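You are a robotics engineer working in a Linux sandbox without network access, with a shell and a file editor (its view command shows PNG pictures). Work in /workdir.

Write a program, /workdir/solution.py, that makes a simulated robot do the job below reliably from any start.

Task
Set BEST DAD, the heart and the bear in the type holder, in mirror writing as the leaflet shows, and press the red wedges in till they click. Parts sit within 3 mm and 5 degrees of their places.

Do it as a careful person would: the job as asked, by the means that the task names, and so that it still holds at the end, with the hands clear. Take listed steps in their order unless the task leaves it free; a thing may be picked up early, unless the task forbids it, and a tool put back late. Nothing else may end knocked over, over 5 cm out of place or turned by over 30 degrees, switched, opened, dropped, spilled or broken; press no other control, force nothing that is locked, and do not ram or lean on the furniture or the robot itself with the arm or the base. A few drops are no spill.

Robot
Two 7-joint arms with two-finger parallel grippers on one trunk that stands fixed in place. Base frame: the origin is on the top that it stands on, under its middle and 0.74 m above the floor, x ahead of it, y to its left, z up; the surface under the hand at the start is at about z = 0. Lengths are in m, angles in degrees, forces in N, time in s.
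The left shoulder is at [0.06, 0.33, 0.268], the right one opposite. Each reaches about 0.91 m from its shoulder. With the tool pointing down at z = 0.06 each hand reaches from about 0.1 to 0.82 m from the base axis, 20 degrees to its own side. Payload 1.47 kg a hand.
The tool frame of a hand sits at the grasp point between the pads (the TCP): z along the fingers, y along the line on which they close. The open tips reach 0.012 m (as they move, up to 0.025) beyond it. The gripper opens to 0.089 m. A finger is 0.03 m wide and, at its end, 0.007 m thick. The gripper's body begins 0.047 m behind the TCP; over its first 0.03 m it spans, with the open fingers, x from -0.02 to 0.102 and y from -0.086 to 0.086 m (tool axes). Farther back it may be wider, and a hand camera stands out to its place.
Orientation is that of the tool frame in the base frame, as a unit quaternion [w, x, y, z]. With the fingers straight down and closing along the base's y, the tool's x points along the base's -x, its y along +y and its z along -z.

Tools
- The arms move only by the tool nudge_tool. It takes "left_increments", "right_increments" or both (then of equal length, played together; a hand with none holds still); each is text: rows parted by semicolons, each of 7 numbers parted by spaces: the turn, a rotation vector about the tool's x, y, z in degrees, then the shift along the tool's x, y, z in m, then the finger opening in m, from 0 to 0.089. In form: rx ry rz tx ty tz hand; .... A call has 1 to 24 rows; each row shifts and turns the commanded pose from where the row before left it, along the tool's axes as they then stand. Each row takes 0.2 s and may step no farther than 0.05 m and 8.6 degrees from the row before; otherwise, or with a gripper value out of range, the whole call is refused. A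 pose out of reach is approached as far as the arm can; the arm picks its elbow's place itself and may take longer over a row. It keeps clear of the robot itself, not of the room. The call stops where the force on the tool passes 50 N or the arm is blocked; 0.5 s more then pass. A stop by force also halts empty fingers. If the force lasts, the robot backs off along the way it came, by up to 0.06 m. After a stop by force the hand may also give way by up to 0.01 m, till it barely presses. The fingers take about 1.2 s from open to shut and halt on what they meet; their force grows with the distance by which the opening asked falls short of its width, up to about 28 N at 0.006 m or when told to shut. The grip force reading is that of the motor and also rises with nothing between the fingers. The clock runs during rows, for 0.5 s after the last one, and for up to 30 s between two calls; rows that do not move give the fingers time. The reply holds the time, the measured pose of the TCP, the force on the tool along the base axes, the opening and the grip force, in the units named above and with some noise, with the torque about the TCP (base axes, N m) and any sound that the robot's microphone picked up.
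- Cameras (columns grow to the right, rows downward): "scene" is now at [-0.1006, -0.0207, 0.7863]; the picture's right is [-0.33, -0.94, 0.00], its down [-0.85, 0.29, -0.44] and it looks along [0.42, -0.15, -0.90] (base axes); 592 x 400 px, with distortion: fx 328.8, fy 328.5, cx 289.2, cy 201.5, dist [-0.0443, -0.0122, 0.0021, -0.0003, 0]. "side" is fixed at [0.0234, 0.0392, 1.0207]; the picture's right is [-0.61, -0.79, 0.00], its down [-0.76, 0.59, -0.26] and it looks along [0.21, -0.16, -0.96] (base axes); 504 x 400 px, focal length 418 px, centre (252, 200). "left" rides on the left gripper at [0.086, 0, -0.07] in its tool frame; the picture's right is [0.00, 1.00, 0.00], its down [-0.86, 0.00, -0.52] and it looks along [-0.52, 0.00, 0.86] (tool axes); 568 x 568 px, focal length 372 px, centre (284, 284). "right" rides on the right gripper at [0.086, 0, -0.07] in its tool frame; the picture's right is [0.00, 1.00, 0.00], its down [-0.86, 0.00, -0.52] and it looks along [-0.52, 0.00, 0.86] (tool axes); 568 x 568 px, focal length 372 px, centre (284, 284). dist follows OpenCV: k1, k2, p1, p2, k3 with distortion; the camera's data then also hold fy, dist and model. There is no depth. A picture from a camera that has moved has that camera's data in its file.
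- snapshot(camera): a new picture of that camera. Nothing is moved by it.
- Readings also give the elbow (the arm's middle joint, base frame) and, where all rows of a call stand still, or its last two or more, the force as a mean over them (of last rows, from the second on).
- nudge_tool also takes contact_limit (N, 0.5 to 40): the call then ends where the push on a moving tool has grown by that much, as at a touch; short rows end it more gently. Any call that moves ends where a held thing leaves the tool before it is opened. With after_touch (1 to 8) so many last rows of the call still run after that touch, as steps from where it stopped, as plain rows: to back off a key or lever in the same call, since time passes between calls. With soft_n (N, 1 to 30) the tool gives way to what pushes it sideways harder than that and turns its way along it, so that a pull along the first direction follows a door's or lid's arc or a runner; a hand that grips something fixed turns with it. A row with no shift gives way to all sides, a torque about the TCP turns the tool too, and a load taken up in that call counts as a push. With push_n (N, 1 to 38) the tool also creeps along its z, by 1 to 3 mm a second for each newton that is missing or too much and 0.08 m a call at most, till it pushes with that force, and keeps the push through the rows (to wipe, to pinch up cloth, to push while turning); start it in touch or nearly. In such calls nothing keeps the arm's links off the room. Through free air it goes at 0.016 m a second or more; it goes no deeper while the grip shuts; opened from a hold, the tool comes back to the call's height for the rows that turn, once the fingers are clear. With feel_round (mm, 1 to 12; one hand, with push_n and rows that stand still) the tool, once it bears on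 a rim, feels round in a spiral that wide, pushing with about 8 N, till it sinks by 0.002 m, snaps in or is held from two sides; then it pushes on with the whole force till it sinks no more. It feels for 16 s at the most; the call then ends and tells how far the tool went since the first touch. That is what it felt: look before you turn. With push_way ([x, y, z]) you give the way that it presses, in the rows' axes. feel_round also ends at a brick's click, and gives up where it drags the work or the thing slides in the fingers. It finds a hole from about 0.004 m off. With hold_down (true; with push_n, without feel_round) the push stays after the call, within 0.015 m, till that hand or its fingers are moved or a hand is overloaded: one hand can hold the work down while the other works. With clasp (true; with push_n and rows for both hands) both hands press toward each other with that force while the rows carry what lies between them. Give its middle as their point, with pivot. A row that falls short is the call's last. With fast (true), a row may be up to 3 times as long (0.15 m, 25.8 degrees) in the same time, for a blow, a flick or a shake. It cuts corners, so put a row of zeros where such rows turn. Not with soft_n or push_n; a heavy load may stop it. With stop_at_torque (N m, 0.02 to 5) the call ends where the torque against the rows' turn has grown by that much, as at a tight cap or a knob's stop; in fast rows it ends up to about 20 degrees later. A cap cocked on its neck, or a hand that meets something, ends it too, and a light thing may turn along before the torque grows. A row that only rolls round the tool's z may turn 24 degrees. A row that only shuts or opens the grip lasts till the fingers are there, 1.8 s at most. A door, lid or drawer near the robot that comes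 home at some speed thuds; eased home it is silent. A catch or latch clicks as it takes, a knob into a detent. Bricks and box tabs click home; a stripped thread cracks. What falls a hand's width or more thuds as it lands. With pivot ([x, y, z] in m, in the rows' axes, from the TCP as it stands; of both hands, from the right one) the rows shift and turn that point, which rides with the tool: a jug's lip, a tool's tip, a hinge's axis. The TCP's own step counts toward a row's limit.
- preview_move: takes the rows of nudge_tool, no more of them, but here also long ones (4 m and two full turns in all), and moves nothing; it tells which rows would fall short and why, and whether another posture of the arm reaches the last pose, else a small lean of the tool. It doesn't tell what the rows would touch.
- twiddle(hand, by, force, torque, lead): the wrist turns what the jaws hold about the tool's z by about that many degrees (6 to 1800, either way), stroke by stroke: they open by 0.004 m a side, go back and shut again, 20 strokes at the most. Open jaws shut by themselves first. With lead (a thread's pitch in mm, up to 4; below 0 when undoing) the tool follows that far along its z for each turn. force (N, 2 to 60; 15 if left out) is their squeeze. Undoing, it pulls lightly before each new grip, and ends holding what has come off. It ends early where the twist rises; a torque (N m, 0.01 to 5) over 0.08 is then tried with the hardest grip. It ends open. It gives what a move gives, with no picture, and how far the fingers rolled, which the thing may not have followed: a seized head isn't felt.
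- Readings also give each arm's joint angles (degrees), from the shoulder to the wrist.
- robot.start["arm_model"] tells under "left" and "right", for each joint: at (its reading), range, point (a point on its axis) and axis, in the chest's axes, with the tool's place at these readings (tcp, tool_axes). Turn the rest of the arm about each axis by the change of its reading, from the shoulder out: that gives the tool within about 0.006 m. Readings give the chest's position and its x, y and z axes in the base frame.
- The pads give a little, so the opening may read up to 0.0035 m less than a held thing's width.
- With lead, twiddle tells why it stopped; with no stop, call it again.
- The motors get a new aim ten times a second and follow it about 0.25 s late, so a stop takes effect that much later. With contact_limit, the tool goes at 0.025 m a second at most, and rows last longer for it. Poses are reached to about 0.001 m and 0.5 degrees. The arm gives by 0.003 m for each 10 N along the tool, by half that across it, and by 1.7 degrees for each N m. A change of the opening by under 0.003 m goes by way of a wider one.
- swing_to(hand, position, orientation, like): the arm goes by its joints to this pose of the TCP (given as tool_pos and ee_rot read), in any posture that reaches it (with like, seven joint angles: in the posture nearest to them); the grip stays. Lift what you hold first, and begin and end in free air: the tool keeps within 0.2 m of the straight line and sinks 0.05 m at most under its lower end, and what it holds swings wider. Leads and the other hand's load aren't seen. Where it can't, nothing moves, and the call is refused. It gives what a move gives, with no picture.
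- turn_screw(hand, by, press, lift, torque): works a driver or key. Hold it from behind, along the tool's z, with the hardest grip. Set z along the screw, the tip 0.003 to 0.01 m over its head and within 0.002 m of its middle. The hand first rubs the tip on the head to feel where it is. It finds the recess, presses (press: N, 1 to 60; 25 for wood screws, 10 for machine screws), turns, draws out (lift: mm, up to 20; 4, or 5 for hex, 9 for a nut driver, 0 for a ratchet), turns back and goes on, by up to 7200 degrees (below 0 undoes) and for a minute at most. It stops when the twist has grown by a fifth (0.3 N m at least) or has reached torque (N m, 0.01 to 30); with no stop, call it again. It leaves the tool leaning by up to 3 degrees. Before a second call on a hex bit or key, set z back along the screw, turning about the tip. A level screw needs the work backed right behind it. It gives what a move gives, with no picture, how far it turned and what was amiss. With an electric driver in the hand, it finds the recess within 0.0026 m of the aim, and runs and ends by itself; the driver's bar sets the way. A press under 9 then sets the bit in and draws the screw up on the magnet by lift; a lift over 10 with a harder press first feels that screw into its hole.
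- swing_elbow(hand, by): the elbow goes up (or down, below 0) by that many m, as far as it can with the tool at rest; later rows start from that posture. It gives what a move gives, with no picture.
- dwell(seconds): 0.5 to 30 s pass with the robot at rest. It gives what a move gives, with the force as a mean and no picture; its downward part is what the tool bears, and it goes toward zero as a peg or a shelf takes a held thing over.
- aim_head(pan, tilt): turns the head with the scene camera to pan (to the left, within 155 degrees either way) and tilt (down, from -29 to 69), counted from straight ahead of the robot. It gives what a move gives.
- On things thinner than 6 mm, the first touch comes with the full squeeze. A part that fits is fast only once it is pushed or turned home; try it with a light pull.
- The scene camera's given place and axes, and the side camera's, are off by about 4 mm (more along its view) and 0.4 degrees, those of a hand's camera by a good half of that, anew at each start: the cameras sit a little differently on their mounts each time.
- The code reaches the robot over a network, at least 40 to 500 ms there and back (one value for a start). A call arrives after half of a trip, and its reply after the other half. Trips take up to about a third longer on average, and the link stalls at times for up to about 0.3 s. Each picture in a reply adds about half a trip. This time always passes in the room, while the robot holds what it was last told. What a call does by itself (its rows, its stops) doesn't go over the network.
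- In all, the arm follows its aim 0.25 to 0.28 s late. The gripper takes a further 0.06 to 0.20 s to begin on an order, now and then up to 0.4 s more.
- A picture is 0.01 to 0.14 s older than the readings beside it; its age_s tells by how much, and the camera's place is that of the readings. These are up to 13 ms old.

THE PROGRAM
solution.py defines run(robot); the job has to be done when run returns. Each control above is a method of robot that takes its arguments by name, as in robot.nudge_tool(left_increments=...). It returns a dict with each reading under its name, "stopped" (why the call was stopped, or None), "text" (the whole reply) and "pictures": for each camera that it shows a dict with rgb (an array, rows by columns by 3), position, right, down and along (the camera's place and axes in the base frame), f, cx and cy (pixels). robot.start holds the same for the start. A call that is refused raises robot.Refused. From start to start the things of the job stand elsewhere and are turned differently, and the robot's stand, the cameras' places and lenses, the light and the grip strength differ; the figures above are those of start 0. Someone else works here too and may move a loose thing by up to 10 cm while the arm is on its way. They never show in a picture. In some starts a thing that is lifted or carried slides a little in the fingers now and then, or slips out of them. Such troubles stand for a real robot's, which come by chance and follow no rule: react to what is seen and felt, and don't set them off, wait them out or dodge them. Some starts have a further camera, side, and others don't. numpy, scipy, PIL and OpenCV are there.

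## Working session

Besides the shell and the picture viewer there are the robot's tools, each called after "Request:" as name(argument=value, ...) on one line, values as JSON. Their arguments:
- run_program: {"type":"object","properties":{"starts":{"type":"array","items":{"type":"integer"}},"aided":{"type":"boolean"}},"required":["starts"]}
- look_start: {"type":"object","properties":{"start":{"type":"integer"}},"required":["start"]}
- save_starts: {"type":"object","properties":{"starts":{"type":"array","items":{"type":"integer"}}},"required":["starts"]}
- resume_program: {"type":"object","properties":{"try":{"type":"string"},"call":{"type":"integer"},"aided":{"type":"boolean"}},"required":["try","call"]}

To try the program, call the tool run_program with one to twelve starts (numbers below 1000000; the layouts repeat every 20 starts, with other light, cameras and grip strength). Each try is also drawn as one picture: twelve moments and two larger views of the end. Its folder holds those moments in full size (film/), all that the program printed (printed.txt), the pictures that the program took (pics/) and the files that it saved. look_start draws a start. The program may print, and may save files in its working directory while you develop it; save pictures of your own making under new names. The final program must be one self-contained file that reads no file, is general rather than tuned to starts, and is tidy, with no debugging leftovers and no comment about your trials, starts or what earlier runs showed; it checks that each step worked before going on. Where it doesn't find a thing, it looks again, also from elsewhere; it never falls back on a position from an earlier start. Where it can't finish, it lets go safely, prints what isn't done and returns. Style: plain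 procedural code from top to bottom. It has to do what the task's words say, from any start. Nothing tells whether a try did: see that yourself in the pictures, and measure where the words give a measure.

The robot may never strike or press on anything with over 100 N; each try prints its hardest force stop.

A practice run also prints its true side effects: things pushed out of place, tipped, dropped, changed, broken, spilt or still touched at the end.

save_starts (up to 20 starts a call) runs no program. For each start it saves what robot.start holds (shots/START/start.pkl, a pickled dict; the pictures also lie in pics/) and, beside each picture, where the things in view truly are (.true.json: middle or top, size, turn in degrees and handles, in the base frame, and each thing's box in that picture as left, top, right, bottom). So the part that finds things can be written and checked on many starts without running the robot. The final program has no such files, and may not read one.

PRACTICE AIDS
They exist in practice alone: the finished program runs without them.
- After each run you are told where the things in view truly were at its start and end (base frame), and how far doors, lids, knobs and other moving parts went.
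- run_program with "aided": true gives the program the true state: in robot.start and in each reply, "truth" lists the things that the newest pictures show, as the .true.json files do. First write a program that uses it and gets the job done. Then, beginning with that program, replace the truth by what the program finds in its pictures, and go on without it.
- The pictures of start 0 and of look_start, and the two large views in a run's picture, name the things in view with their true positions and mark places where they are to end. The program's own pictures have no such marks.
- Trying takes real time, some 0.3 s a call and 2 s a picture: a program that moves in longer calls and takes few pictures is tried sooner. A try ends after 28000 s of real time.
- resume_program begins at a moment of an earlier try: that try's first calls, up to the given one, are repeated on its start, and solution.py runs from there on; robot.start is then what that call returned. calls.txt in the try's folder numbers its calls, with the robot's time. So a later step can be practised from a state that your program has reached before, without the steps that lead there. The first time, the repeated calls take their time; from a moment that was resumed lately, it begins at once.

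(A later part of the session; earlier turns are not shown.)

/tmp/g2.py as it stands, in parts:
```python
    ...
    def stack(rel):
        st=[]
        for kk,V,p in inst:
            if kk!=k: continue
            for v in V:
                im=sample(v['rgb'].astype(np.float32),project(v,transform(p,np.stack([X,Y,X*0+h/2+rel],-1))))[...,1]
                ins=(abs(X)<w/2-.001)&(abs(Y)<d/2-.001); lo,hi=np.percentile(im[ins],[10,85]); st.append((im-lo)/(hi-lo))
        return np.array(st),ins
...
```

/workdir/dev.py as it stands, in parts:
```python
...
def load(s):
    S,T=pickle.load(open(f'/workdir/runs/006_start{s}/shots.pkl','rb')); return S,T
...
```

Request:
run_program(starts=[125,126,127,128,129,130,131,132,133,134,135,138])

```text
start 125: the program ran to its end; ended at 1446 s after 760 calls; force stops 0; side effects: none; picture: runs/035_start125/film.png
truly, at the start (base frame, m): wood type letter middle [0.458, -0.007, 0.011], turned 81.0 degrees; wood type letter middle [0.249, -0.089, 0.02], turned 28.0 degrees; wood type letter middle [0.217, 0.155, 0.02], turned 153.0 degrees; wood type letter middle [0.423, 0.178, 0.02], turned 139.0 degrees; wood type letter middle [0.157, 0.149, 0.011], turned -15.0 degrees; wood type letter middle [0.12, 0.2, 0.011], turned -124.0 degrees; wood type letter middle [0.386, -0.183, 0.02], turned -161.0 degrees; heart block middle [0.242, -0.287, 0.011], turned -124.0 degrees; bear block middle [0.405, 0.071, 0.02], turned -31.0 degrees; locking wedge middle [0.257, 0.17, 0.019], turned -21.0 degrees; locking wedge middle [0.445, -0.13, 0.009], turned -42.0 degrees; locking wedge middle [0.298, 0.326, 0.01], turned -128.0 degrees; type leaflet middle [0.583, -0.044, 0.133], turned -87.0 degrees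; type holder middle [0.32, 0.0, 0.017], turned -90.0 degrees; setting board middle [0.32, 0.0, 0.008], turned -90.0 degrees; guest towel middle [0.447, 0.549, 0.023], its own corners [[0.572, 0.578, 0.001], [0.459, 0.59, 0.004], [0.301, 0.606, 0.003], [0.434, 0.506, 0.017]], 18% lying open
truly, at the end (base frame, m): wood type letter middle [0.341, -0.076, 0.025], turned -90.0 degrees; wood type letter middle [0.341, -0.059, 0.025], turned -90.0 degrees; wood type letter middle [0.341, -0.043, 0.025], turned -90.0 degrees; wood type letter middle [0.341, -0.027, 0.025], turned -90.0 degrees; wood type letter middle [0.299, -0.035, 0.025], turned -90.0 degrees; wood type letter middle [0.299, -0.055, 0.025], turned -90.0 degrees; wood type letter middle [0.299, -0.075, 0.025], turned -90.0 degrees; heart block middle [0.299, -0.016, 0.025], turned -90.0 degrees; bear block middle [0.32, 0.045, 0.025], turned -90.0 degrees; locking wedge middle [0.341, -0.008, 0.024], turned 90.0 degrees; locking wedge middle [0.32, 0.075, 0.024], turned -90.0 degrees; locking wedge middle [0.299, 0.005, 0.024], turned 90.0 degrees; blue t-shirt middle [0.417, -0.529, 0.032], its own corners (two of the hem, then the upper outer ends) [[0.496, -0.525, 0.001], [0.424, -0.533, 0.001], [0.368, -0.431, 0.001], [0.472, -0.606, 0.001]], the middle of its top edge [0.333, -0.507, 0.005], 21% lying open; guest towel middle [0.447, 0.549, 0.023], its own corners [[0.572, 0.578, 0.001], [0.459, 0.59, 0.004], [0.301, 0.606, 0.003], [0.434, 0.506, 0.017]], 18% lying open
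All parts are set and the three wedges have clicked.

start 126: the program ran to its end; ended at 1055 s after 685 calls; force stops 0; side effects: none; picture: runs/035_start126/film.png
truly, at the start (base frame, m): wood type letter middle [0.122, -0.149, 0.011], turned 27.0 degrees; wood type letter middle [0.415, 0.32, 0.011], turned -143.0 degrees; wood type letter middle [0.319, -0.289, 0.011], turned -62.0 degrees; wood type letter middle [0.196, -0.136, 0.009], turned -129.0 degrees; wood type letter middle [0.285, 0.239, 0.02], turned 135.0 degrees; wood type letter middle [0.225, 0.173, 0.02], turned 48.0 degrees; wood type letter middle [0.219, 0.057, 0.02], turned -36.0 degrees; heart block middle [0.22, -0.161, 0.02], turned -123.0 degrees; bear block middle [0.434, -0.302, 0.011], turned -150.0 degrees; locking wedge middle [0.2, 0.303, 0.01], turned 142.0 degrees; locking wedge middle [0.415, -0.026, 0.019], turned -16.0 degrees; locking wedge middle [0.41, 0.273, 0.009], turned 15.0 degrees; type leaflet middle [0.559, -0.012, 0.133], turned -93.0 degrees; type holder middle [0.32, 0.0, 0.017], turned -90.0 degrees; setting board middle [0.32, 0.0, 0.008], turned -90.0 degrees
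truly, at the end (base frame, m): wood type letter middle [0.341, -0.076, 0.025], turned -90.0 degrees; wood type letter middle [0.341, -0.059, 0.025], turned -90.0 degrees; wood type letter middle [0.341, -0.044, 0.025], turned -90.0 degrees; wood type letter middle [0.341, -0.028, 0.025], turned -90.0 degrees; wood type letter middle [0.299, -0.036, 0.025], turned -90.0 degrees; wood type letter middle [0.299, -0.056, 0.025], turned -90.0 degrees; wood type letter middle [0.299, -0.076, 0.025], turned -90.0 degrees; heart block middle [0.299, -0.016, 0.025], turned -90.0 degrees; bear block middle [0.32, 0.045, 0.025], turned -90.0 degrees; locking wedge middle [0.299, 0.004, 0.024], turned 90.0 degrees; locking wedge middle [0.341, -0.009, 0.024], turned 91.0 degrees; locking wedge middle [0.32, 0.075, 0.024], turned -90.0 degrees; blue t-shirt middle [0.417, -0.529, 0.032], its own corners (two of the hem, then the upper outer ends) [[0.496, -0.525, 0.001], [0.424, -0.533, 0.001], [0.368, -0.431, 0.001], [0.472, -0.606, 0.001]], the middle of its top edge [0.333, -0.507, 0.005], 21% lying open; guest towel middle [0.447, 0.549, 0.023], its own corners [[0.572, 0.578, 0.001], [0.459, 0.59, 0.004], [0.301, 0.606, 0.003], [0.434, 0.506, 0.017]], 18% lying open
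truly, parts that move: light switch rocker turns from -7 (shut) to 7 (open) degrees: 7 at the start, 7 to 7 on the way, 7 at the end
All parts are set and the three wedges have clicked.

start 127: the program ran to its end; ended at 1010 s after 579 calls; force stops 0; side effects: none; picture: runs/035_start127/film.png
truly, at the start (base frame, m): wood type letter middle [0.231, -0.271, 0.011], turned -156.0 degrees; wood type letter middle [0.186, 0.383, 0.011], turned 110.0 degrees; wood type letter middle [0.294, -0.256, 0.011], turned -178.0 degrees; wood type letter middle [0.323, 0.285, 0.02], turned -156.0 degrees; wood type letter middle [0.173, 0.187, 0.02], turned 121.0 degrees; wood type letter middle [0.341, 0.397, 0.011], turned 163.0 degrees; wood type letter middle [0.243, -0.179, 0.02], turned -153.0 degrees; heart block middle [0.101, 0.077, 0.011], turned -142.0 degrees; bear block middle [0.354, -0.251, 0.011], turned -37.0 degrees; locking wedge middle [0.227, 0.272, 0.019], turned -104.0 degrees; locking wedge middle [0.167, 0.118, 0.019], turned 136.0 degrees; locking wedge middle [0.357, 0.122, 0.019], turned -25.0 degrees; type leaflet middle [0.532, 0.114, 0.133], turned -83.0 degrees; type holder middle [0.27, 0.05, 0.017], turned -90.0 degrees; setting board middle [0.27, 0.05, 0.008], turned -90.0 degrees; guest towel middle [0.397, 0.599, 0.023], its own corners [[0.522, 0.628, 0.001], [0.409, 0.64, 0.004], [0.251, 0.656, 0.003], [0.384, 0.556, 0.017]], 18% lying open
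truly, at the end (base frame, m): wood type letter middle [0.291, -0.026, 0.025], turned -90.0 degrees; wood type letter middle [0.291, -0.009, 0.025], turned -90.0 degrees; wood type letter middle [0.291, 0.006, 0.025], turned -90.0 degrees; wood type letter middle [0.291, 0.022, 0.025], turned -90.0 degrees; wood type letter middle [0.249, -0.026, 0.025], turned -90.0 degrees; wood type letter middle [0.249, -0.006, 0.025], turned -90.0 degrees; wood type letter middle [0.248, 0.014, 0.025], turned -90.0 degrees; heart block middle [0.249, 0.034, 0.025], turned -90.0 degrees; bear block middle [0.27, 0.095, 0.025], turned -90.0 degrees; locking wedge middle [0.249, 0.054, 0.024], turned -90.0 degrees; locking wedge middle [0.27, 0.124, 0.024], turned 90.0 degrees; locking wedge middle [0.291, 0.041, 0.024], turned -90.0 degrees; blue t-shirt middle [0.367, -0.479, 0.032], its own corners (two of the hem, then the upper outer ends) [[0.446, -0.475, 0.001], [0.374, -0.483, 0.001], [0.318, -0.381, 0.001], [0.422, -0.556, 0.001]], the middle of its top edge [0.283, -0.457, 0.005], 21% lying open; guest towel middle [0.397, 0.599, 0.023], its own corners [[0.522, 0.628, 0.001], [0.409, 0.64, 0.004], [0.251, 0.656, 0.003], [0.384, 0.556, 0.017]], 18% lying open
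All parts are set and the three wedges have clicked.

start 128: the program ran to its end; ended at 2162 s after 1172 calls; force stops 0; side effects: none; picture: runs/035_start128/film.png
truly, at the start (base frame, m): wood type letter middle [0.4, 0.244, 0.011], turned 96.0 degrees; wood type letter middle [0.328, 0.271, 0.02], turned -159.0 degrees; wood type letter middle [0.399, 0.163, 0.008], turned -174.0 degrees; wood type letter middle [0.32, -0.091, 0.02], turned -171.0 degrees; wood type letter middle [0.232, 0.323, 0.02], turned -124.0 degrees; wood type letter middle [0.119, 0.179, 0.011], turned 124.0 degrees; wood type letter middle [0.364, 0.011, 0.02], turned 88.0 degrees; heart block middle [0.11, 0.027, 0.011], turned -25.0 degrees; bear block middle [0.172, 0.079, 0.02], turned -134.0 degrees; locking wedge middle [0.222, 0.272, 0.019], turned -92.0 degrees; locking wedge middle [0.177, 0.201, 0.019], turned -59.0 degrees; locking wedge middle [0.19, 0.153, 0.019], turned 41.0 degrees; type leaflet middle [0.525, 0.027, 0.133], turned -89.0 degrees; type holder middle [0.27, 0.1, 0.017], turned -90.0 degrees; setting board middle [0.27, 0.1, 0.008], turned -90.0 degrees; guest towel middle [0.397, 0.649, 0.023], its own corners [[0.522, 0.678, 0.001], [0.409, 0.691, 0.004], [0.251, 0.706, 0.003], [0.384, 0.607, 0.017]], 18% lying open
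truly, at the end (base frame, m): wood type letter middle [0.292, 0.024, 0.025], turned -90.0 degrees; wood type letter middle [0.292, 0.041, 0.025], turned -90.0 degrees; wood type letter middle [0.292, 0.057, 0.025], turned -90.0 degrees; wood type letter middle [0.292, 0.073, 0.025], turned -90.0 degrees; wood type letter middle [0.25, 0.025, 0.025], turned -90.0 degrees; wood type letter middle [0.25, 0.045, 0.025], turned -90.0 degrees; wood type letter middle [0.25, 0.065, 0.025], turned -90.0 degrees; heart block middle [0.25, 0.085, 0.025], turned -90.0 degrees; bear block middle [0.271, 0.145, 0.025], turned -90.0 degrees; locking wedge middle [0.291, 0.092, 0.024], turned -90.0 degrees; locking wedge middle [0.249, 0.105, 0.024], turned -90.0 degrees; locking wedge middle [0.27, 0.175, 0.024], turned -89.0 degrees; blue t-shirt middle [0.367, -0.429, 0.032], its own corners (two of the hem, then the upper outer ends) [[0.446, -0.424, 0.001], [0.374, -0.433, 0.001], [0.318, -0.331, 0.001], [0.422, -0.506, 0.001]], the middle of its top edge [0.283, -0.407, 0.005], 21% lying open; guest towel middle [0.397, 0.649, 0.023], its own corners [[0.522, 0.678, 0.001], [0.409, 0.691, 0.004], [0.251, 0.706, 0.003], [0.384, 0.607, 0.017]], 18% lying open
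The B slipped out of the fingers.
The B slipped out of the fingers.
The S slipped out of the fingers.
The wedge slipped out of the fingers.
All parts are set and the three wedges have clicked.

start 129: the program ran to its end; ended at 946 s after 577 calls; force stops 0; side effects: none; picture: runs/035_start129/film.png
truly, at the start (base frame, m): wood type letter middle [0.367, 0.083, 0.02], turned 124.0 degrees; wood type letter middle [0.089, 0.026, 0.011], turned -2.0 degrees; wood type letter middle [0.399, 0.231, 0.011], turned -2.0 degrees; wood type letter middle [0.302, 0.265, 0.02], turned 99.0 degrees; wood type letter middle [0.33, 0.399, 0.011], turned -97.0 degrees; wood type letter middle [0.252, 0.386, 0.011], turned 66.0 degrees; wood type letter middle [0.294, -0.064, 0.02], turned 122.0 degrees; heart block middle [0.172, 0.127, 0.02], turned -176.0 degrees; bear block middle [0.118, -0.026, 0.011], turned 100.0 degrees; locking wedge middle [0.188, 0.177, 0.019], turned -140.0 degrees; locking wedge middle [0.261, -0.215, 0.01], turned -48.0 degrees; locking wedge middle [0.186, 0.019, 0.019], turned 156.0 degrees; type leaflet middle [0.548, 0.145, 0.133], turned -87.0 degrees; guest towel middle [0.397, 0.649, 0.023], its own corners [[0.522, 0.678, 0.001], [0.409, 0.69, 0.004], [0.251, 0.706, 0.003], [0.384, 0.606, 0.017]], 18% lying open; type holder middle [0.27, 0.1, 0.017], turned -90.0 degrees; setting board middle [0.27, 0.1, 0.008], turned -90.0 degrees
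truly, at the end (base frame, m): wood type letter middle [0.291, 0.024, 0.025], turned -90.0 degrees; wood type letter middle [0.291, 0.041, 0.025], turned -90.0 degrees; wood type letter middle [0.291, 0.056, 0.025], turned -90.0 degrees; wood type letter middle [0.291, 0.073, 0.025], turned -90.0 degrees; wood type letter middle [0.249, 0.064, 0.025], turned -90.0 degrees; wood type letter middle [0.249, 0.044, 0.025], turned -90.0 degrees; wood type letter middle [0.249, 0.024, 0.025], turned -90.0 degrees; heart block middle [0.249, 0.084, 0.025], turned -90.0 degrees; bear block middle [0.27, 0.145, 0.025], turned -90.0 degrees; locking wedge middle [0.291, 0.091, 0.024], turned -90.0 degrees; locking wedge middle [0.27, 0.175, 0.024], turned 90.0 degrees; locking wedge middle [0.249, 0.104, 0.024], turned -90.0 degrees; blue t-shirt middle [0.367, -0.429, 0.032], its own corners (two of the hem, then the upper outer ends) [[0.446, -0.425, 0.001], [0.374, -0.433, 0.001], [0.318, -0.331, 0.001], [0.422, -0.506, 0.001]], the middle of its top edge [0.283, -0.407, 0.005], 21% lying open; guest towel middle [0.397, 0.649, 0.023], its own corners [[0.522, 0.678, 0.001], [0.409, 0.69, 0.004], [0.251, 0.706, 0.003], [0.384, 0.606, 0.017]], 18% lying open
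All parts are set and the three wedges have clicked.

start 130: the program ran to its end; ended at 1067 s after 659 calls; force stops 0; side effects: none; picture: runs/035_start130/film.png
truly, at the start (base frame, m): wood type letter middle [0.374, 0.16, 0.02], turned 43.0 degrees; wood type letter middle [0.12, 0.173, 0.011], turned 58.0 degrees; wood type letter middle [0.116, -0.066, 0.011], turned -100.0 degrees; wood type letter middle [0.172, 0.201, 0.02], turned 21.0 degrees; wood type letter middle [0.242, 0.396, 0.011], turned 65.0 degrees; wood type letter middle [0.197, 0.422, 0.011], turned 34.0 degrees; wood type letter middle [0.205, -0.217, 0.011], turned 161.0 degrees; heart block middle [0.175, 0.156, 0.02], turned -164.0 degrees; bear block middle [0.29, -0.093, 0.02], turned -116.0 degrees; locking wedge middle [0.363, 0.063, 0.019], turned 62.0 degrees; locking wedge middle [0.258, -0.196, 0.01], turned 65.0 degrees; locking wedge middle [0.218, 0.363, 0.009], turned 103.0 degrees; type leaflet middle [0.536, 0.041, 0.133], turned -88.0 degrees; type holder middle [0.27, 0.1, 0.017], turned -90.0 degrees; setting board middle [0.27, 0.1, 0.008], turned -90.0 degrees; light switch rocker middle [0.683, 0.55, 0.453], turned to 7.0 degrees (shut -7.0, open 7.0)
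truly, at the end (base frame, m): wood type letter middle [0.291, 0.024, 0.025], turned -90.0 degrees; wood type letter middle [0.291, 0.041, 0.025], turned -90.0 degrees; wood type letter middle [0.291, 0.056, 0.025], turned -90.0 degrees; wood type letter middle [0.291, 0.072, 0.025], turned -90.0 degrees; wood type letter middle [0.249, 0.065, 0.025], turned -90.0 degrees; wood type letter middle [0.249, 0.044, 0.025], turned -90.0 degrees; wood type letter middle [0.249, 0.024, 0.025], turned -90.0 degrees; heart block middle [0.249, 0.084, 0.025], turned -91.0 degrees; bear block middle [0.27, 0.145, 0.025], turned -90.0 degrees; locking wedge middle [0.291, 0.091, 0.024], turned -90.0 degrees; locking wedge middle [0.249, 0.104, 0.024], turned -91.0 degrees; locking wedge middle [0.27, 0.175, 0.024], turned -90.0 degrees; blue t-shirt middle [0.367, -0.429, 0.032], its own corners (two of the hem, then the upper outer ends) [[0.446, -0.424, 0.001], [0.374, -0.433, 0.001], [0.318, -0.331, 0.001], [0.422, -0.506, 0.001]], the middle of its top edge [0.283, -0.407, 0.005], 21% lying open; guest towel middle [0.397, 0.649, 0.023], its own corners [[0.522, 0.678, 0.001], [0.409, 0.691, 0.004], [0.251, 0.706, 0.003], [0.384, 0.607, 0.017]], 18% lying open; light switch rocker middle [0.683, 0.55, 0.453], turned to 7.0 degrees (shut -7.0, open 7.0)
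truly, parts that move: light switch rocker turns from -7 (shut) to 7 (open) degrees: 7 at the start, 7 to 7 on the way, 7 at the end
All parts are set and the three wedges have clicked.

start 131: the program ran to its end; ended at 1348 s after 870 calls; force stops 0; side effects: none; picture: runs/035_start131/film.png
truly, at the start (base frame, m): wood type letter middle [0.23, -0.004, 0.02], turned 140.0 degrees; wood type letter middle [0.165, 0.113, 0.011], turned -28.0 degrees; wood type letter middle [0.232, 0.051, 0.02], turned -18.0 degrees; wood type letter middle [0.45, 0.026, 0.009], turned -167.0 degrees; wood type letter middle [0.135, 0.197, 0.011], turned 107.0 degrees; wood type letter middle [0.16, 0.013, 0.011], turned 70.0 degrees; wood type letter middle [0.17, 0.058, 0.011], turned -169.0 degrees; heart block middle [0.407, -0.046, 0.02], turned 27.0 degrees; bear block middle [0.397, -0.337, 0.011], turned -136.0 degrees; locking wedge middle [0.414, 0.292, 0.01], turned 159.0 degrees; locking wedge middle [0.33, -0.258, 0.01], turned 178.0 degrees; locking wedge middle [0.423, 0.165, 0.019], turned 26.0 degrees; type holder middle [0.32, 0.0, 0.017], turned -90.0 degrees; type leaflet middle [0.586, 0.01, 0.133], turned -91.0 degrees; setting board middle [0.32, 0.0, 0.008], turned -90.0 degrees; guest towel middle [0.447, 0.549, 0.023], its own corners [[0.572, 0.578, 0.001], [0.459, 0.591, 0.004], [0.301, 0.606, 0.003], [0.434, 0.507, 0.017]], 18% lying open
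truly, at the end (base frame, m): wood type letter middle [0.341, -0.076, 0.025], turned -90.0 degrees; wood type letter middle [0.341, -0.059, 0.025], turned -90.0 degrees; wood type letter middle [0.34, -0.044, 0.025], turned -90.0 degrees; wood type letter middle [0.34, -0.028, 0.025], turned -90.0 degrees; wood type letter middle [0.298, -0.036, 0.025], turned -90.0 degrees; wood type letter middle [0.298, -0.056, 0.025], turned -90.0 degrees; wood type letter middle [0.299, -0.076, 0.025], turned -90.0 degrees; heart block middle [0.299, -0.016, 0.025], turned -90.0 degrees; bear block middle [0.319, 0.045, 0.025], turned -90.0 degrees; locking wedge middle [0.32, 0.075, 0.024], turned 90.0 degrees; locking wedge middle [0.299, 0.004, 0.024], turned 89.0 degrees; locking wedge middle [0.341, -0.009, 0.024], turned -90.0 degrees; blue t-shirt middle [0.417, -0.529, 0.032], its own corners (two of the hem, then the upper outer ends) [[0.496, -0.524, 0.001], [0.424, -0.533, 0.001], [0.368, -0.431, 0.001], [0.472, -0.606, 0.001]], the middle of its top edge [0.333, -0.507, 0.005], 21% lying open; guest towel middle [0.447, 0.549, 0.023], its own corners [[0.572, 0.578, 0.001], [0.459, 0.591, 0.004], [0.301, 0.606, 0.003], [0.434, 0.507, 0.017]], 18% lying open
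The T slipped out of the fingers.
The A slipped out of the fingers.
All parts are set and the three wedges have clicked.

start 132: the program ran to its end; ended at 1191 s after 763 calls; force stops 0; side effects: none; picture: runs/035_start132/film.png
truly, at the start (base frame, m): wood type letter middle [0.058, -0.057, 0.011], turned -47.0 degrees; wood type letter middle [0.14, 0.11, 0.02], turned -148.0 degrees; wood type letter middle [0.289, -0.269, 0.02], turned 31.0 degrees; wood type letter middle [0.294, -0.139, 0.02], turned 174.0 degrees; wood type letter middle [0.081, -0.156, 0.011], turned -108.0 degrees; wood type letter middle [0.128, -0.076, 0.02], turned 78.0 degrees; wood type letter middle [0.419, -0.328, 0.011], turned 123.0 degrees; heart block middle [0.317, -0.211, 0.02], turned -119.0 degrees; bear block middle [0.308, -0.028, 0.02], turned -112.0 degrees; locking wedge middle [0.06, 0.099, 0.01], turned 23.0 degrees; locking wedge middle [0.19, -0.284, 0.019], turned 9.0 degrees; locking wedge middle [0.195, 0.174, 0.019], turned -25.0 degrees; type leaflet middle [0.472, -0.05, 0.133], turned -91.0 degrees; blue t-shirt middle [0.317, -0.579, 0.032], its own corners (two of the hem, then the upper outer ends) [[0.396, -0.575, 0.001], [0.324, -0.583, 0.001], [0.268, -0.481, 0.001], [0.372, -0.656, 0.001]], the middle of its top edge [0.233, -0.557, 0.005], 21% lying open; type holder middle [0.22, -0.05, 0.017], turned -90.0 degrees; setting board middle [0.22, -0.05, 0.008], turned -90.0 degrees
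truly, at the end (base frame, m): wood type letter middle [0.241, -0.126, 0.025], turned -90.0 degrees; wood type letter middle [0.241, -0.109, 0.025], turned -90.0 degrees; wood type letter middle [0.241, -0.094, 0.025], turned -90.0 degrees; wood type letter middle [0.241, -0.078, 0.025], turned -91.0 degrees; wood type letter middle [0.199, -0.086, 0.025], turned -90.0 degrees; wood type letter middle [0.199, -0.106, 0.025], turned -90.0 degrees; wood type letter middle [0.199, -0.126, 0.025], turned -90.0 degrees; heart block middle [0.199, -0.066, 0.025], turned -90.0 degrees; bear block middle [0.22, -0.005, 0.025], turned -90.0 degrees; locking wedge middle [0.241, -0.059, 0.024], turned 89.0 degrees; locking wedge middle [0.22, 0.024, 0.024], turned 90.0 degrees; locking wedge middle [0.199, -0.046, 0.024], turned 89.0 degrees; blue t-shirt middle [0.317, -0.579, 0.032], its own corners (two of the hem, then the upper outer ends) [[0.396, -0.575, 0.001], [0.324, -0.583, 0.001], [0.268, -0.481, 0.001], [0.372, -0.656, 0.001]], the middle of its top edge [0.233, -0.557, 0.005], 21% lying open; guest towel middle [0.347, 0.499, 0.023], its own corners [[0.472, 0.528, 0.001], [0.359, 0.54, 0.004], [0.201, 0.556, 0.003], [0.334, 0.456, 0.017]], 18% lying open; light switch rocker middle [0.634, 0.4, 0.453], turned to 7.0 degrees (shut -7.0, open 7.0)
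truly, parts that move: light switch rocker turns from -7 (shut) to 7 (open) degrees: 7 at the start, 7 to 7 on the way, 7 at the end
All parts are set and the three wedges have clicked.

start 133: the program ran to its end; ended at 1015 s after 614 calls; force stops 0; side effects: none; picture: runs/035_start133/film.png
truly, at the start (base frame, m): wood type letter middle [0.128, -0.11, 0.011], turned -37.0 degrees; wood type letter middle [0.317, 0.184, 0.02], turned 22.0 degrees; wood type letter middle [0.159, -0.022, 0.011], turned -78.0 degrees; wood type letter middle [0.193, 0.008, 0.009], turned 45.0 degrees; wood type letter middle [0.391, -0.024, 0.02], turned -4.0 degrees; wood type letter middle [0.161, 0.112, 0.011], turned -72.0 degrees; wood type letter middle [0.418, -0.289, 0.011], turned -39.0 degrees; heart block middle [0.394, -0.158, 0.02], turned 129.0 degrees; bear block middle [0.137, -0.188, 0.011], turned -110.0 degrees; locking wedge middle [0.454, 0.072, 0.01], turned -162.0 degrees; locking wedge middle [0.402, 0.063, 0.019], turned 107.0 degrees; locking wedge middle [0.334, 0.261, 0.01], turned 98.0 degrees; type holder middle [0.32, 0.0, 0.017], turned -90.0 degrees; type leaflet middle [0.601, 0.008, 0.133], turned -88.0 degrees; setting board middle [0.32, 0.0, 0.008], turned -90.0 degrees; blue t-shirt middle [0.417, -0.529, 0.032], its own corners (two of the hem, then the upper outer ends) [[0.496, -0.524, 0.001], [0.424, -0.533, 0.001], [0.368, -0.431, 0.001], [0.472, -0.606, 0.001]], the middle of its top edge [0.333, -0.507, 0.005], 21% lying open
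truly, at the end (base frame, m): wood type letter middle [0.341, -0.076, 0.025], turned -90.0 degrees; wood type letter middle [0.341, -0.059, 0.025], turned -90.0 degrees; wood type letter middle [0.34, -0.044, 0.025], turned -90.0 degrees; wood type letter middle [0.34, -0.028, 0.025], turned -90.0 degrees; wood type letter middle [0.298, -0.076, 0.025], turned -90.0 degrees; wood type letter middle [0.298, -0.056, 0.025], turned -90.0 degrees; wood type letter middle [0.298, -0.036, 0.025], turned -90.0 degrees; heart block middle [0.298, -0.016, 0.025], turned -90.0 degrees; bear block middle [0.319, 0.045, 0.025], turned -90.0 degrees; locking wedge middle [0.341, -0.009, 0.024], turned -90.0 degrees; locking wedge middle [0.32, 0.075, 0.024], turned -90.0 degrees; locking wedge middle [0.299, 0.004, 0.024], turned -90.0 degrees; blue t-shirt middle [0.417, -0.529, 0.032], its own corners (two of the hem, then the upper outer ends) [[0.496, -0.524, 0.001], [0.424, -0.533, 0.001], [0.368, -0.431, 0.001], [0.472, -0.606, 0.001]], the middle of its top edge [0.333, -0.507, 0.005], 21% lying open; guest towel middle [0.447, 0.549, 0.023], its own corners [[0.572, 0.578, 0.001], [0.459, 0.591, 0.004], [0.301, 0.606, 0.003], [0.434, 0.507, 0.017]], 18% lying open
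All parts are set and the three wedges have clicked.

start 134: the program ran to its end; ended at 1076 s after 655 calls; force stops 0; side effects: none; picture: runs/035_start134/film.png
truly, at the start (base frame, m): wood type letter middle [0.326, -0.181, 0.02], turned -104.0 degrees; wood type letter middle [0.383, 0.291, 0.011], turned 137.0 degrees; wood type letter middle [0.159, -0.016, 0.011], turned -73.0 degrees; wood type letter middle [0.147, 0.193, 0.011], turned 174.0 degrees; wood type letter middle [0.435, 0.291, 0.011], turned 134.0 degrees; wood type letter middle [0.251, 0.012, 0.02], turned -166.0 degrees; wood type letter middle [0.437, -0.305, 0.011], turned -176.0 degrees; heart block middle [0.158, 0.026, 0.011], turned 15.0 degrees; bear block middle [0.414, 0.011, 0.02], turned 116.0 degrees; locking wedge middle [0.186, 0.271, 0.01], turned -180.0 degrees; locking wedge middle [0.41, -0.22, 0.019], turned -156.0 degrees; locking wedge middle [0.306, 0.226, 0.019], turned 52.0 degrees; type holder middle [0.32, 0.0, 0.017], turned -90.0 degrees; setting board middle [0.32, 0.0, 0.008], turned -90.0 degrees; type leaflet middle [0.596, -0.018, 0.133], turned -93.0 degrees; light switch rocker middle [0.734, 0.45, 0.453], turned to 7.0 degrees (shut -7.0, open 7.0)
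truly, at the end (base frame, m): wood type letter middle [0.341, -0.076, 0.025], turned -90.0 degrees; wood type letter middle [0.341, -0.059, 0.025], turned -90.0 degrees; wood type letter middle [0.341, -0.044, 0.025], turned -90.0 degrees; wood type letter middle [0.341, -0.028, 0.025], turned -90.0 degrees; wood type letter middle [0.299, -0.076, 0.025], turned -90.0 degrees; wood type letter middle [0.299, -0.056, 0.025], turned -90.0 degrees; wood type letter middle [0.299, -0.036, 0.025], turned -90.0 degrees; heart block middle [0.299, -0.016, 0.025], turned -90.0 degrees; bear block middle [0.32, 0.045, 0.025], turned -90.0 degrees; locking wedge middle [0.299, 0.004, 0.024], turned 90.0 degrees; locking wedge middle [0.32, 0.075, 0.024], turned 90.0 degrees; locking wedge middle [0.341, -0.009, 0.024], turned 90.0 degrees; blue t-shirt middle [0.417, -0.529, 0.032], its own corners (two of the hem, then the upper outer ends) [[0.496, -0.525, 0.001], [0.424, -0.533, 0.001], [0.368, -0.431, 0.001], [0.472, -0.606, 0.001]], the middle of its top edge [0.333, -0.507, 0.005], 21% lying open; guest towel middle [0.447, 0.549, 0.023], its own corners [[0.572, 0.578, 0.001], [0.459, 0.59, 0.004], [0.301, 0.606, 0.003], [0.434, 0.506, 0.017]], 18% lying open
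truly, parts that move: light switch rocker turns from -7 (shut) to 7 (open) degrees: 7 at the start, 7 to 7 on the way, 7 at the end
All parts are set and the three wedges have clicked.

start 135: the program ran to its end; ended at 1114 s after 669 calls; force stops 0; side effects: none; picture: runs/035_start135/film.png
truly, at the start (base frame, m): wood type letter middle [0.181, -0.134, 0.011], turned 139.0 degrees; wood type letter middle [0.239, -0.002, 0.02], turned 55.0 degrees; wood type letter middle [0.217, 0.22, 0.02], turned 61.0 degrees; wood type letter middle [0.184, 0.177, 0.009], turned -101.0 degrees; wood type letter middle [0.285, 0.279, 0.02], turned 14.0 degrees; wood type letter middle [0.143, -0.023, 0.011], turned -171.0 degrees; wood type letter middle [0.217, -0.216, 0.011], turned 25.0 degrees; heart block middle [0.417, 0.093, 0.02], turned 148.0 degrees; bear block middle [0.357, -0.084, 0.02], turned 173.0 degrees; locking wedge middle [0.155, 0.206, 0.01], turned -172.0 degrees; locking wedge middle [0.266, -0.121, 0.019], turned -127.0 degrees; locking wedge middle [0.197, 0.318, 0.009], turned -41.0 degrees; type leaflet middle [0.573, 0.019, 0.133], turned -93.0 degrees; type holder middle [0.32, 0.1, 0.017], turned -90.0 degrees; setting board middle [0.32, 0.1, 0.008], turned -90.0 degrees; blue t-shirt middle [0.417, -0.429, 0.032], its own corners (two of the hem, then the upper outer ends) [[0.496, -0.424, 0.001], [0.424, -0.433, 0.001], [0.368, -0.331, 0.001], [0.472, -0.506, 0.001]], the middle of its top edge [0.333, -0.407, 0.005], 21% lying open
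truly, at the end (base frame, m): wood type letter middle [0.341, 0.024, 0.025], turned -90.0 degrees; wood type letter middle [0.34, 0.041, 0.025], turned -90.0 degrees; wood type letter middle [0.34, 0.056, 0.025], turned -90.0 degrees; wood type letter middle [0.341, 0.073, 0.025], turned -90.0 degrees; wood type letter middle [0.299, 0.064, 0.025], turned -90.0 degrees; wood type letter middle [0.298, 0.044, 0.025], turned -90.0 degrees; wood type letter middle [0.299, 0.024, 0.025], turned -90.0 degrees; heart block middle [0.298, 0.084, 0.025], turned -90.0 degrees; bear block middle [0.319, 0.145, 0.025], turned -90.0 degrees; locking wedge middle [0.299, 0.104, 0.024], turned 90.0 degrees; locking wedge middle [0.341, 0.091, 0.024], turned 90.0 degrees; locking wedge middle [0.319, 0.175, 0.024], turned 90.0 degrees; blue t-shirt middle [0.417, -0.429, 0.032], its own corners (two of the hem, then the upper outer ends) [[0.496, -0.424, 0.001], [0.424, -0.433, 0.001], [0.368, -0.331, 0.001], [0.472, -0.506, 0.001]], the middle of its top edge [0.333, -0.407, 0.005], 21% lying open; guest towel middle [0.447, 0.649, 0.023], its own corners [[0.572, 0.678, 0.001], [0.459, 0.691, 0.004], [0.301, 0.706, 0.003], [0.434, 0.607, 0.017]], 18% lying open
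All parts are set and the three wedges have clicked.

start 138: the program ran to its end; ended at 996 s after 588 calls; force stops 0; side effects: none; picture: runs/035_start138/film.png
truly, at the start (base frame, m): wood type letter middle [0.199, -0.032, 0.009], turned -81.0 degrees; wood type letter middle [0.25, 0.034, 0.02], turned 103.0 degrees; wood type letter middle [0.33, 0.02, 0.02], turned -112.0 degrees; wood type letter middle [0.142, 0.124, 0.011], turned -94.0 degrees; wood type letter middle [0.351, 0.221, 0.011], turned 145.0 degrees; wood type letter middle [0.445, 0.234, 0.011], turned -141.0 degrees; wood type letter middle [0.155, -0.039, 0.011], turned 74.0 degrees; heart block middle [0.321, -0.322, 0.02], turned -163.0 degrees; bear block middle [0.4, -0.344, 0.02], turned 158.0 degrees; locking wedge middle [0.193, -0.14, 0.01], turned 46.0 degrees; locking wedge middle [0.15, -0.24, 0.01], turned 69.0 degrees; locking wedge middle [0.404, -0.128, 0.019], turned 175.0 degrees; type leaflet middle [0.577, -0.036, 0.133], turned -92.0 degrees; type holder middle [0.32, -0.1, 0.017], turned -90.0 degrees; setting board middle [0.32, -0.1, 0.008], turned -90.0 degrees; guest towel middle [0.447, 0.449, 0.023], its own corners [[0.572, 0.478, 0.001], [0.459, 0.491, 0.004], [0.301, 0.506, 0.003], [0.434, 0.407, 0.017]], 18% lying open
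truly, at the end (base frame, m): wood type letter middle [0.342, -0.176, 0.025], turned -90.0 degrees; wood type letter middle [0.341, -0.159, 0.025], turned -90.0 degrees; wood type letter middle [0.341, -0.144, 0.025], turned -90.0 degrees; wood type letter middle [0.341, -0.128, 0.025], turned -90.0 degrees; wood type letter middle [0.3, -0.176, 0.025], turned -90.0 degrees; wood type letter middle [0.3, -0.156, 0.025], turned -90.0 degrees; wood type letter middle [0.3, -0.136, 0.025], turned -90.0 degrees; heart block middle [0.299, -0.116, 0.025], turned -90.0 degrees; bear block middle [0.32, -0.055, 0.025], turned -90.0 degrees; locking wedge middle [0.32, -0.025, 0.024], turned -90.0 degrees; locking wedge middle [0.299, -0.096, 0.024], turned -91.0 degrees; locking wedge middle [0.341, -0.109, 0.024], turned 90.0 degrees; blue t-shirt middle [0.417, -0.629, 0.032], its own corners (two of the hem, then the upper outer ends) [[0.496, -0.624, 0.001], [0.424, -0.633, 0.001], [0.368, -0.531, 0.001], [0.472, -0.706, 0.001]], the middle of its top edge [0.333, -0.607, 0.005], 21% lying open; guest towel middle [0.447, 0.449, 0.023], its own corners [[0.572, 0.478, 0.001], [0.459, 0.491, 0.004], [0.301, 0.506, 0.003], [0.434, 0.407, 0.017]], 18% lying open
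All parts are set and the three wedges have clicked.
```

```bash
cd /workdir && cmp solution.py bak/solution_035.py && echo "solution.py is the file that ran" && ls runs/035_start128/pics | tail -8 && python - <<'EOF'
import glob, json, numpy as np, cv2, os
hold = {125:(.32,0),126:(.32,0),127:(.27,.05),128:(.27,.1),129:(.27,.1),130:(.27,.1),131:(.32,0),132:(.22,-.05),133:(.32,0),134:(.32,0),135:(.32,.1),138:(.32,-.1)}
tiles=[]
for s,(hx,hy) in hold.items():
    fs=sorted(glob.glob(f'runs/035_start{s}/pics/*.png'))
    fs=[f for f in fs if f.endswith(('left.png','right.png'))][-4:]
    best=None
    for f in fs:
        j=f[:-4]+'.json'
        if not os.path.exists(j): continue
        c=json.load(open(j))
        im=cv2.imread(f)
        R=np.array([c['right'],c['down'],c['along']]); p=np.array(c['position'])
        u,v=np.meshgrid(np.linspace(.1,-.1,420),np.linspace(.05,-.05,210))
        P=np.stack([hx+v,hy+u,0*u+.036],-1)
        q=(P-p)@R.T
        px=q[...,0]/q[...,2]*c['f']+c['cx']; py=q[...,1]/q[...,2]*c['f']+c['cy']
        t=cv2.remap(im,px.astype('f4'),py.astype('f4'),cv2.INTER_CUBIC)
        score=(t.mean(2)>45).mean()
        if best is None or score>best[0]+.01: best=(score,t)
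    t=best[1]; cv2.putText(t,str(s),(3,16),0,.55,(0,255,255),2); tiles.append(t)
cv2.imwrite('v/end035.png',np.vstack([np.hstack(tiles[i:i+3]) for i in range(0,12,3)]))
EOF
```

```text
solution.py is the file that ran
979_right.json
979_right.png
982_right.json
982_right.png
985_right.json
985_right.png
989_right.json
989_right.png
```

View /workdir/runs/035_start128/film.png

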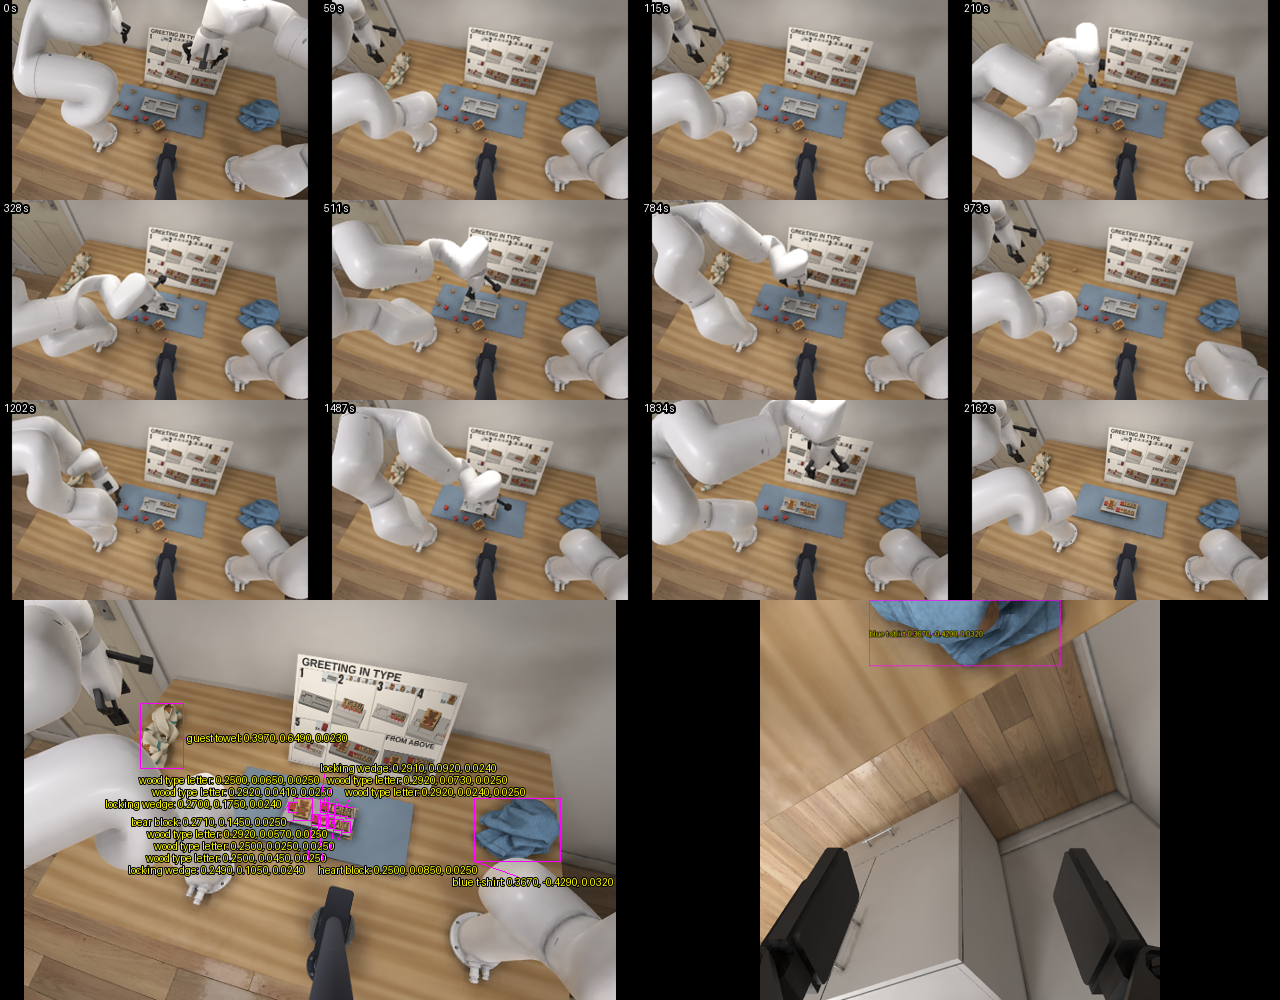

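```bash
cd /workdir && python - <<'EOF'
import glob, json, numpy as np, cv2, os
hold = {125:(.32,0),126:(.32,0),127:(.27,.05),128:(.27,.1),129:(.27,.1),130:(.27,.1),131:(.32,0),132:(.22,-.05),133:(.32,0),134:(.32,0),135:(.32,.1),138:(.32,-.1)}
tiles=[]
for s,(hx,hy) in hold.items():
    fs=sorted(glob.glob(f'runs/035_start{s}/pics/*.png'),key=lambda f:int(os.path.basename(f).split('_')[0]))
    fs=[f for f in fs if f.endswith(('left.png','right.png'))][-3:]
    best=None
    for f in fs:
        c=json.load(open(f[:-4]+'.json')); im=cv2.imread(f)
        R=np.array([c['right'],c['down'],c['along']]); p=np.array(c['position'])
        u,v=np.meshgrid(np.linspace(.1,-.1,480),np.linspace(.05,-.05,240))
        q=(np.stack([hx+v,hy+u,0*u+.036],-1)-p)@R.T
        px=q[...,0]/q[...,2]*c['f']+c['cx']; py=q[...,1]/q[...,2]*c['f']+c['cy']
        t=cv2.remap(im,px.astype('f4'),py.astype('f4'),cv2.INTER_CUBIC)
        score=(t.mean(2)>45).mean()
        if best is None or score>best[0]+.01: best=(score,t)
    t=best[1]; cv2.putText(t,str(s),(3,16),0,.55,(0,255,255),2); tiles.append(t)
cv2.imwrite('v/end035.png',np.vstack([np.hstack(tiles[i:i+3]) for i in range(0,12,3)]))
EOF
cat runs/035_start*/printed.txt | sort | uniq -c
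```

```text
     12 All parts are set and the three wedges have clicked.
      1 The A slipped out of the fingers.
      2 The B slipped out of the fingers.
      1 The S slipped out of the fingers.
      1 The T slipped out of the fingers.
      1 The wedge slipped out of the fingers.
```

View /workdir/v/end035.png

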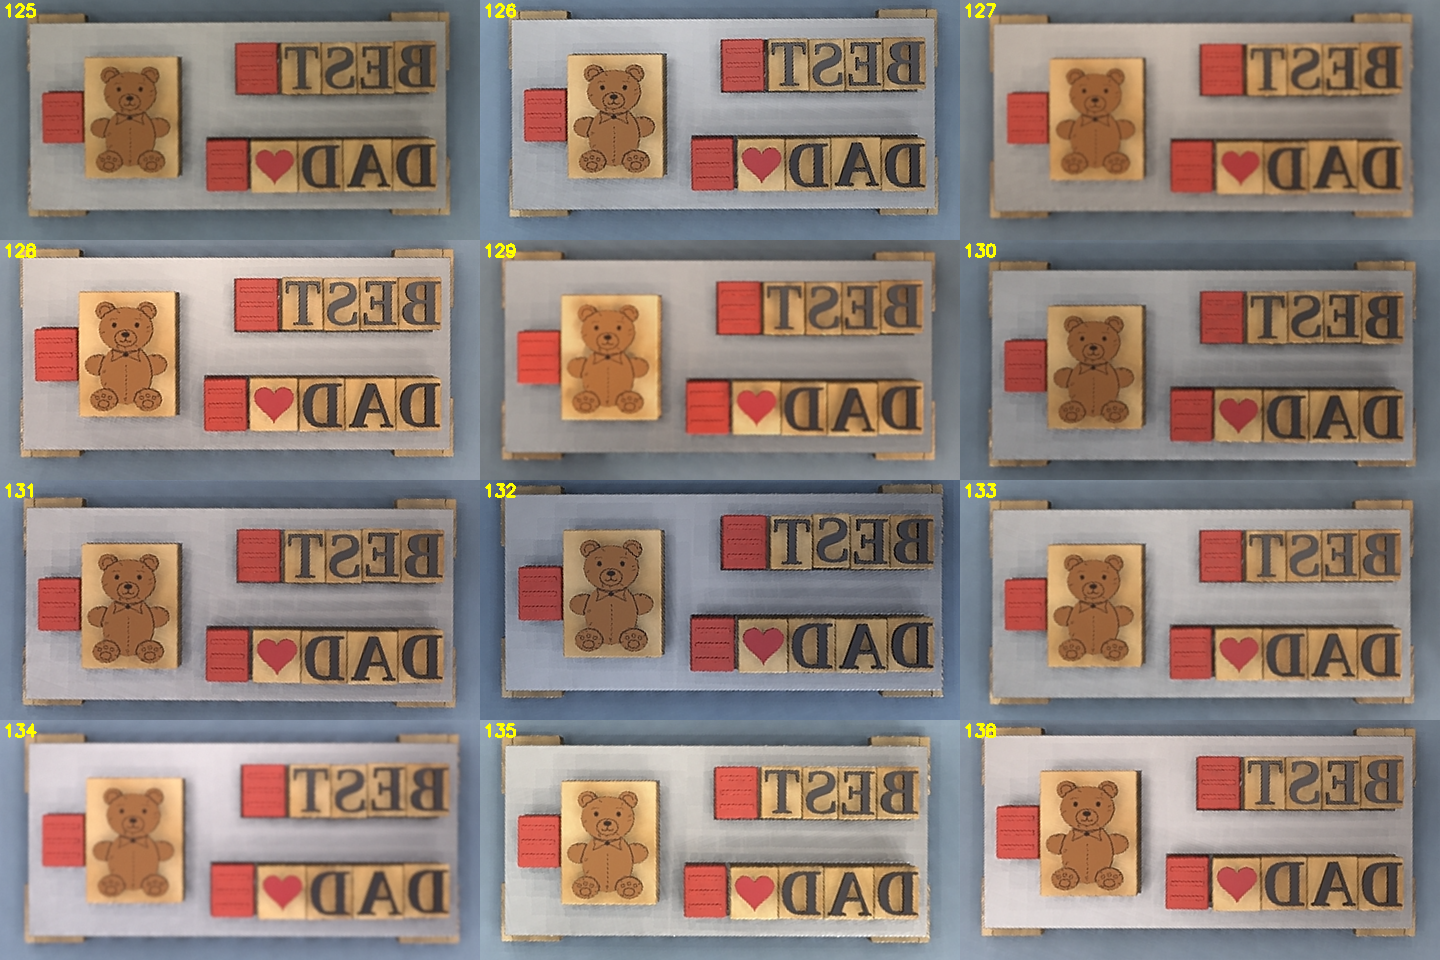

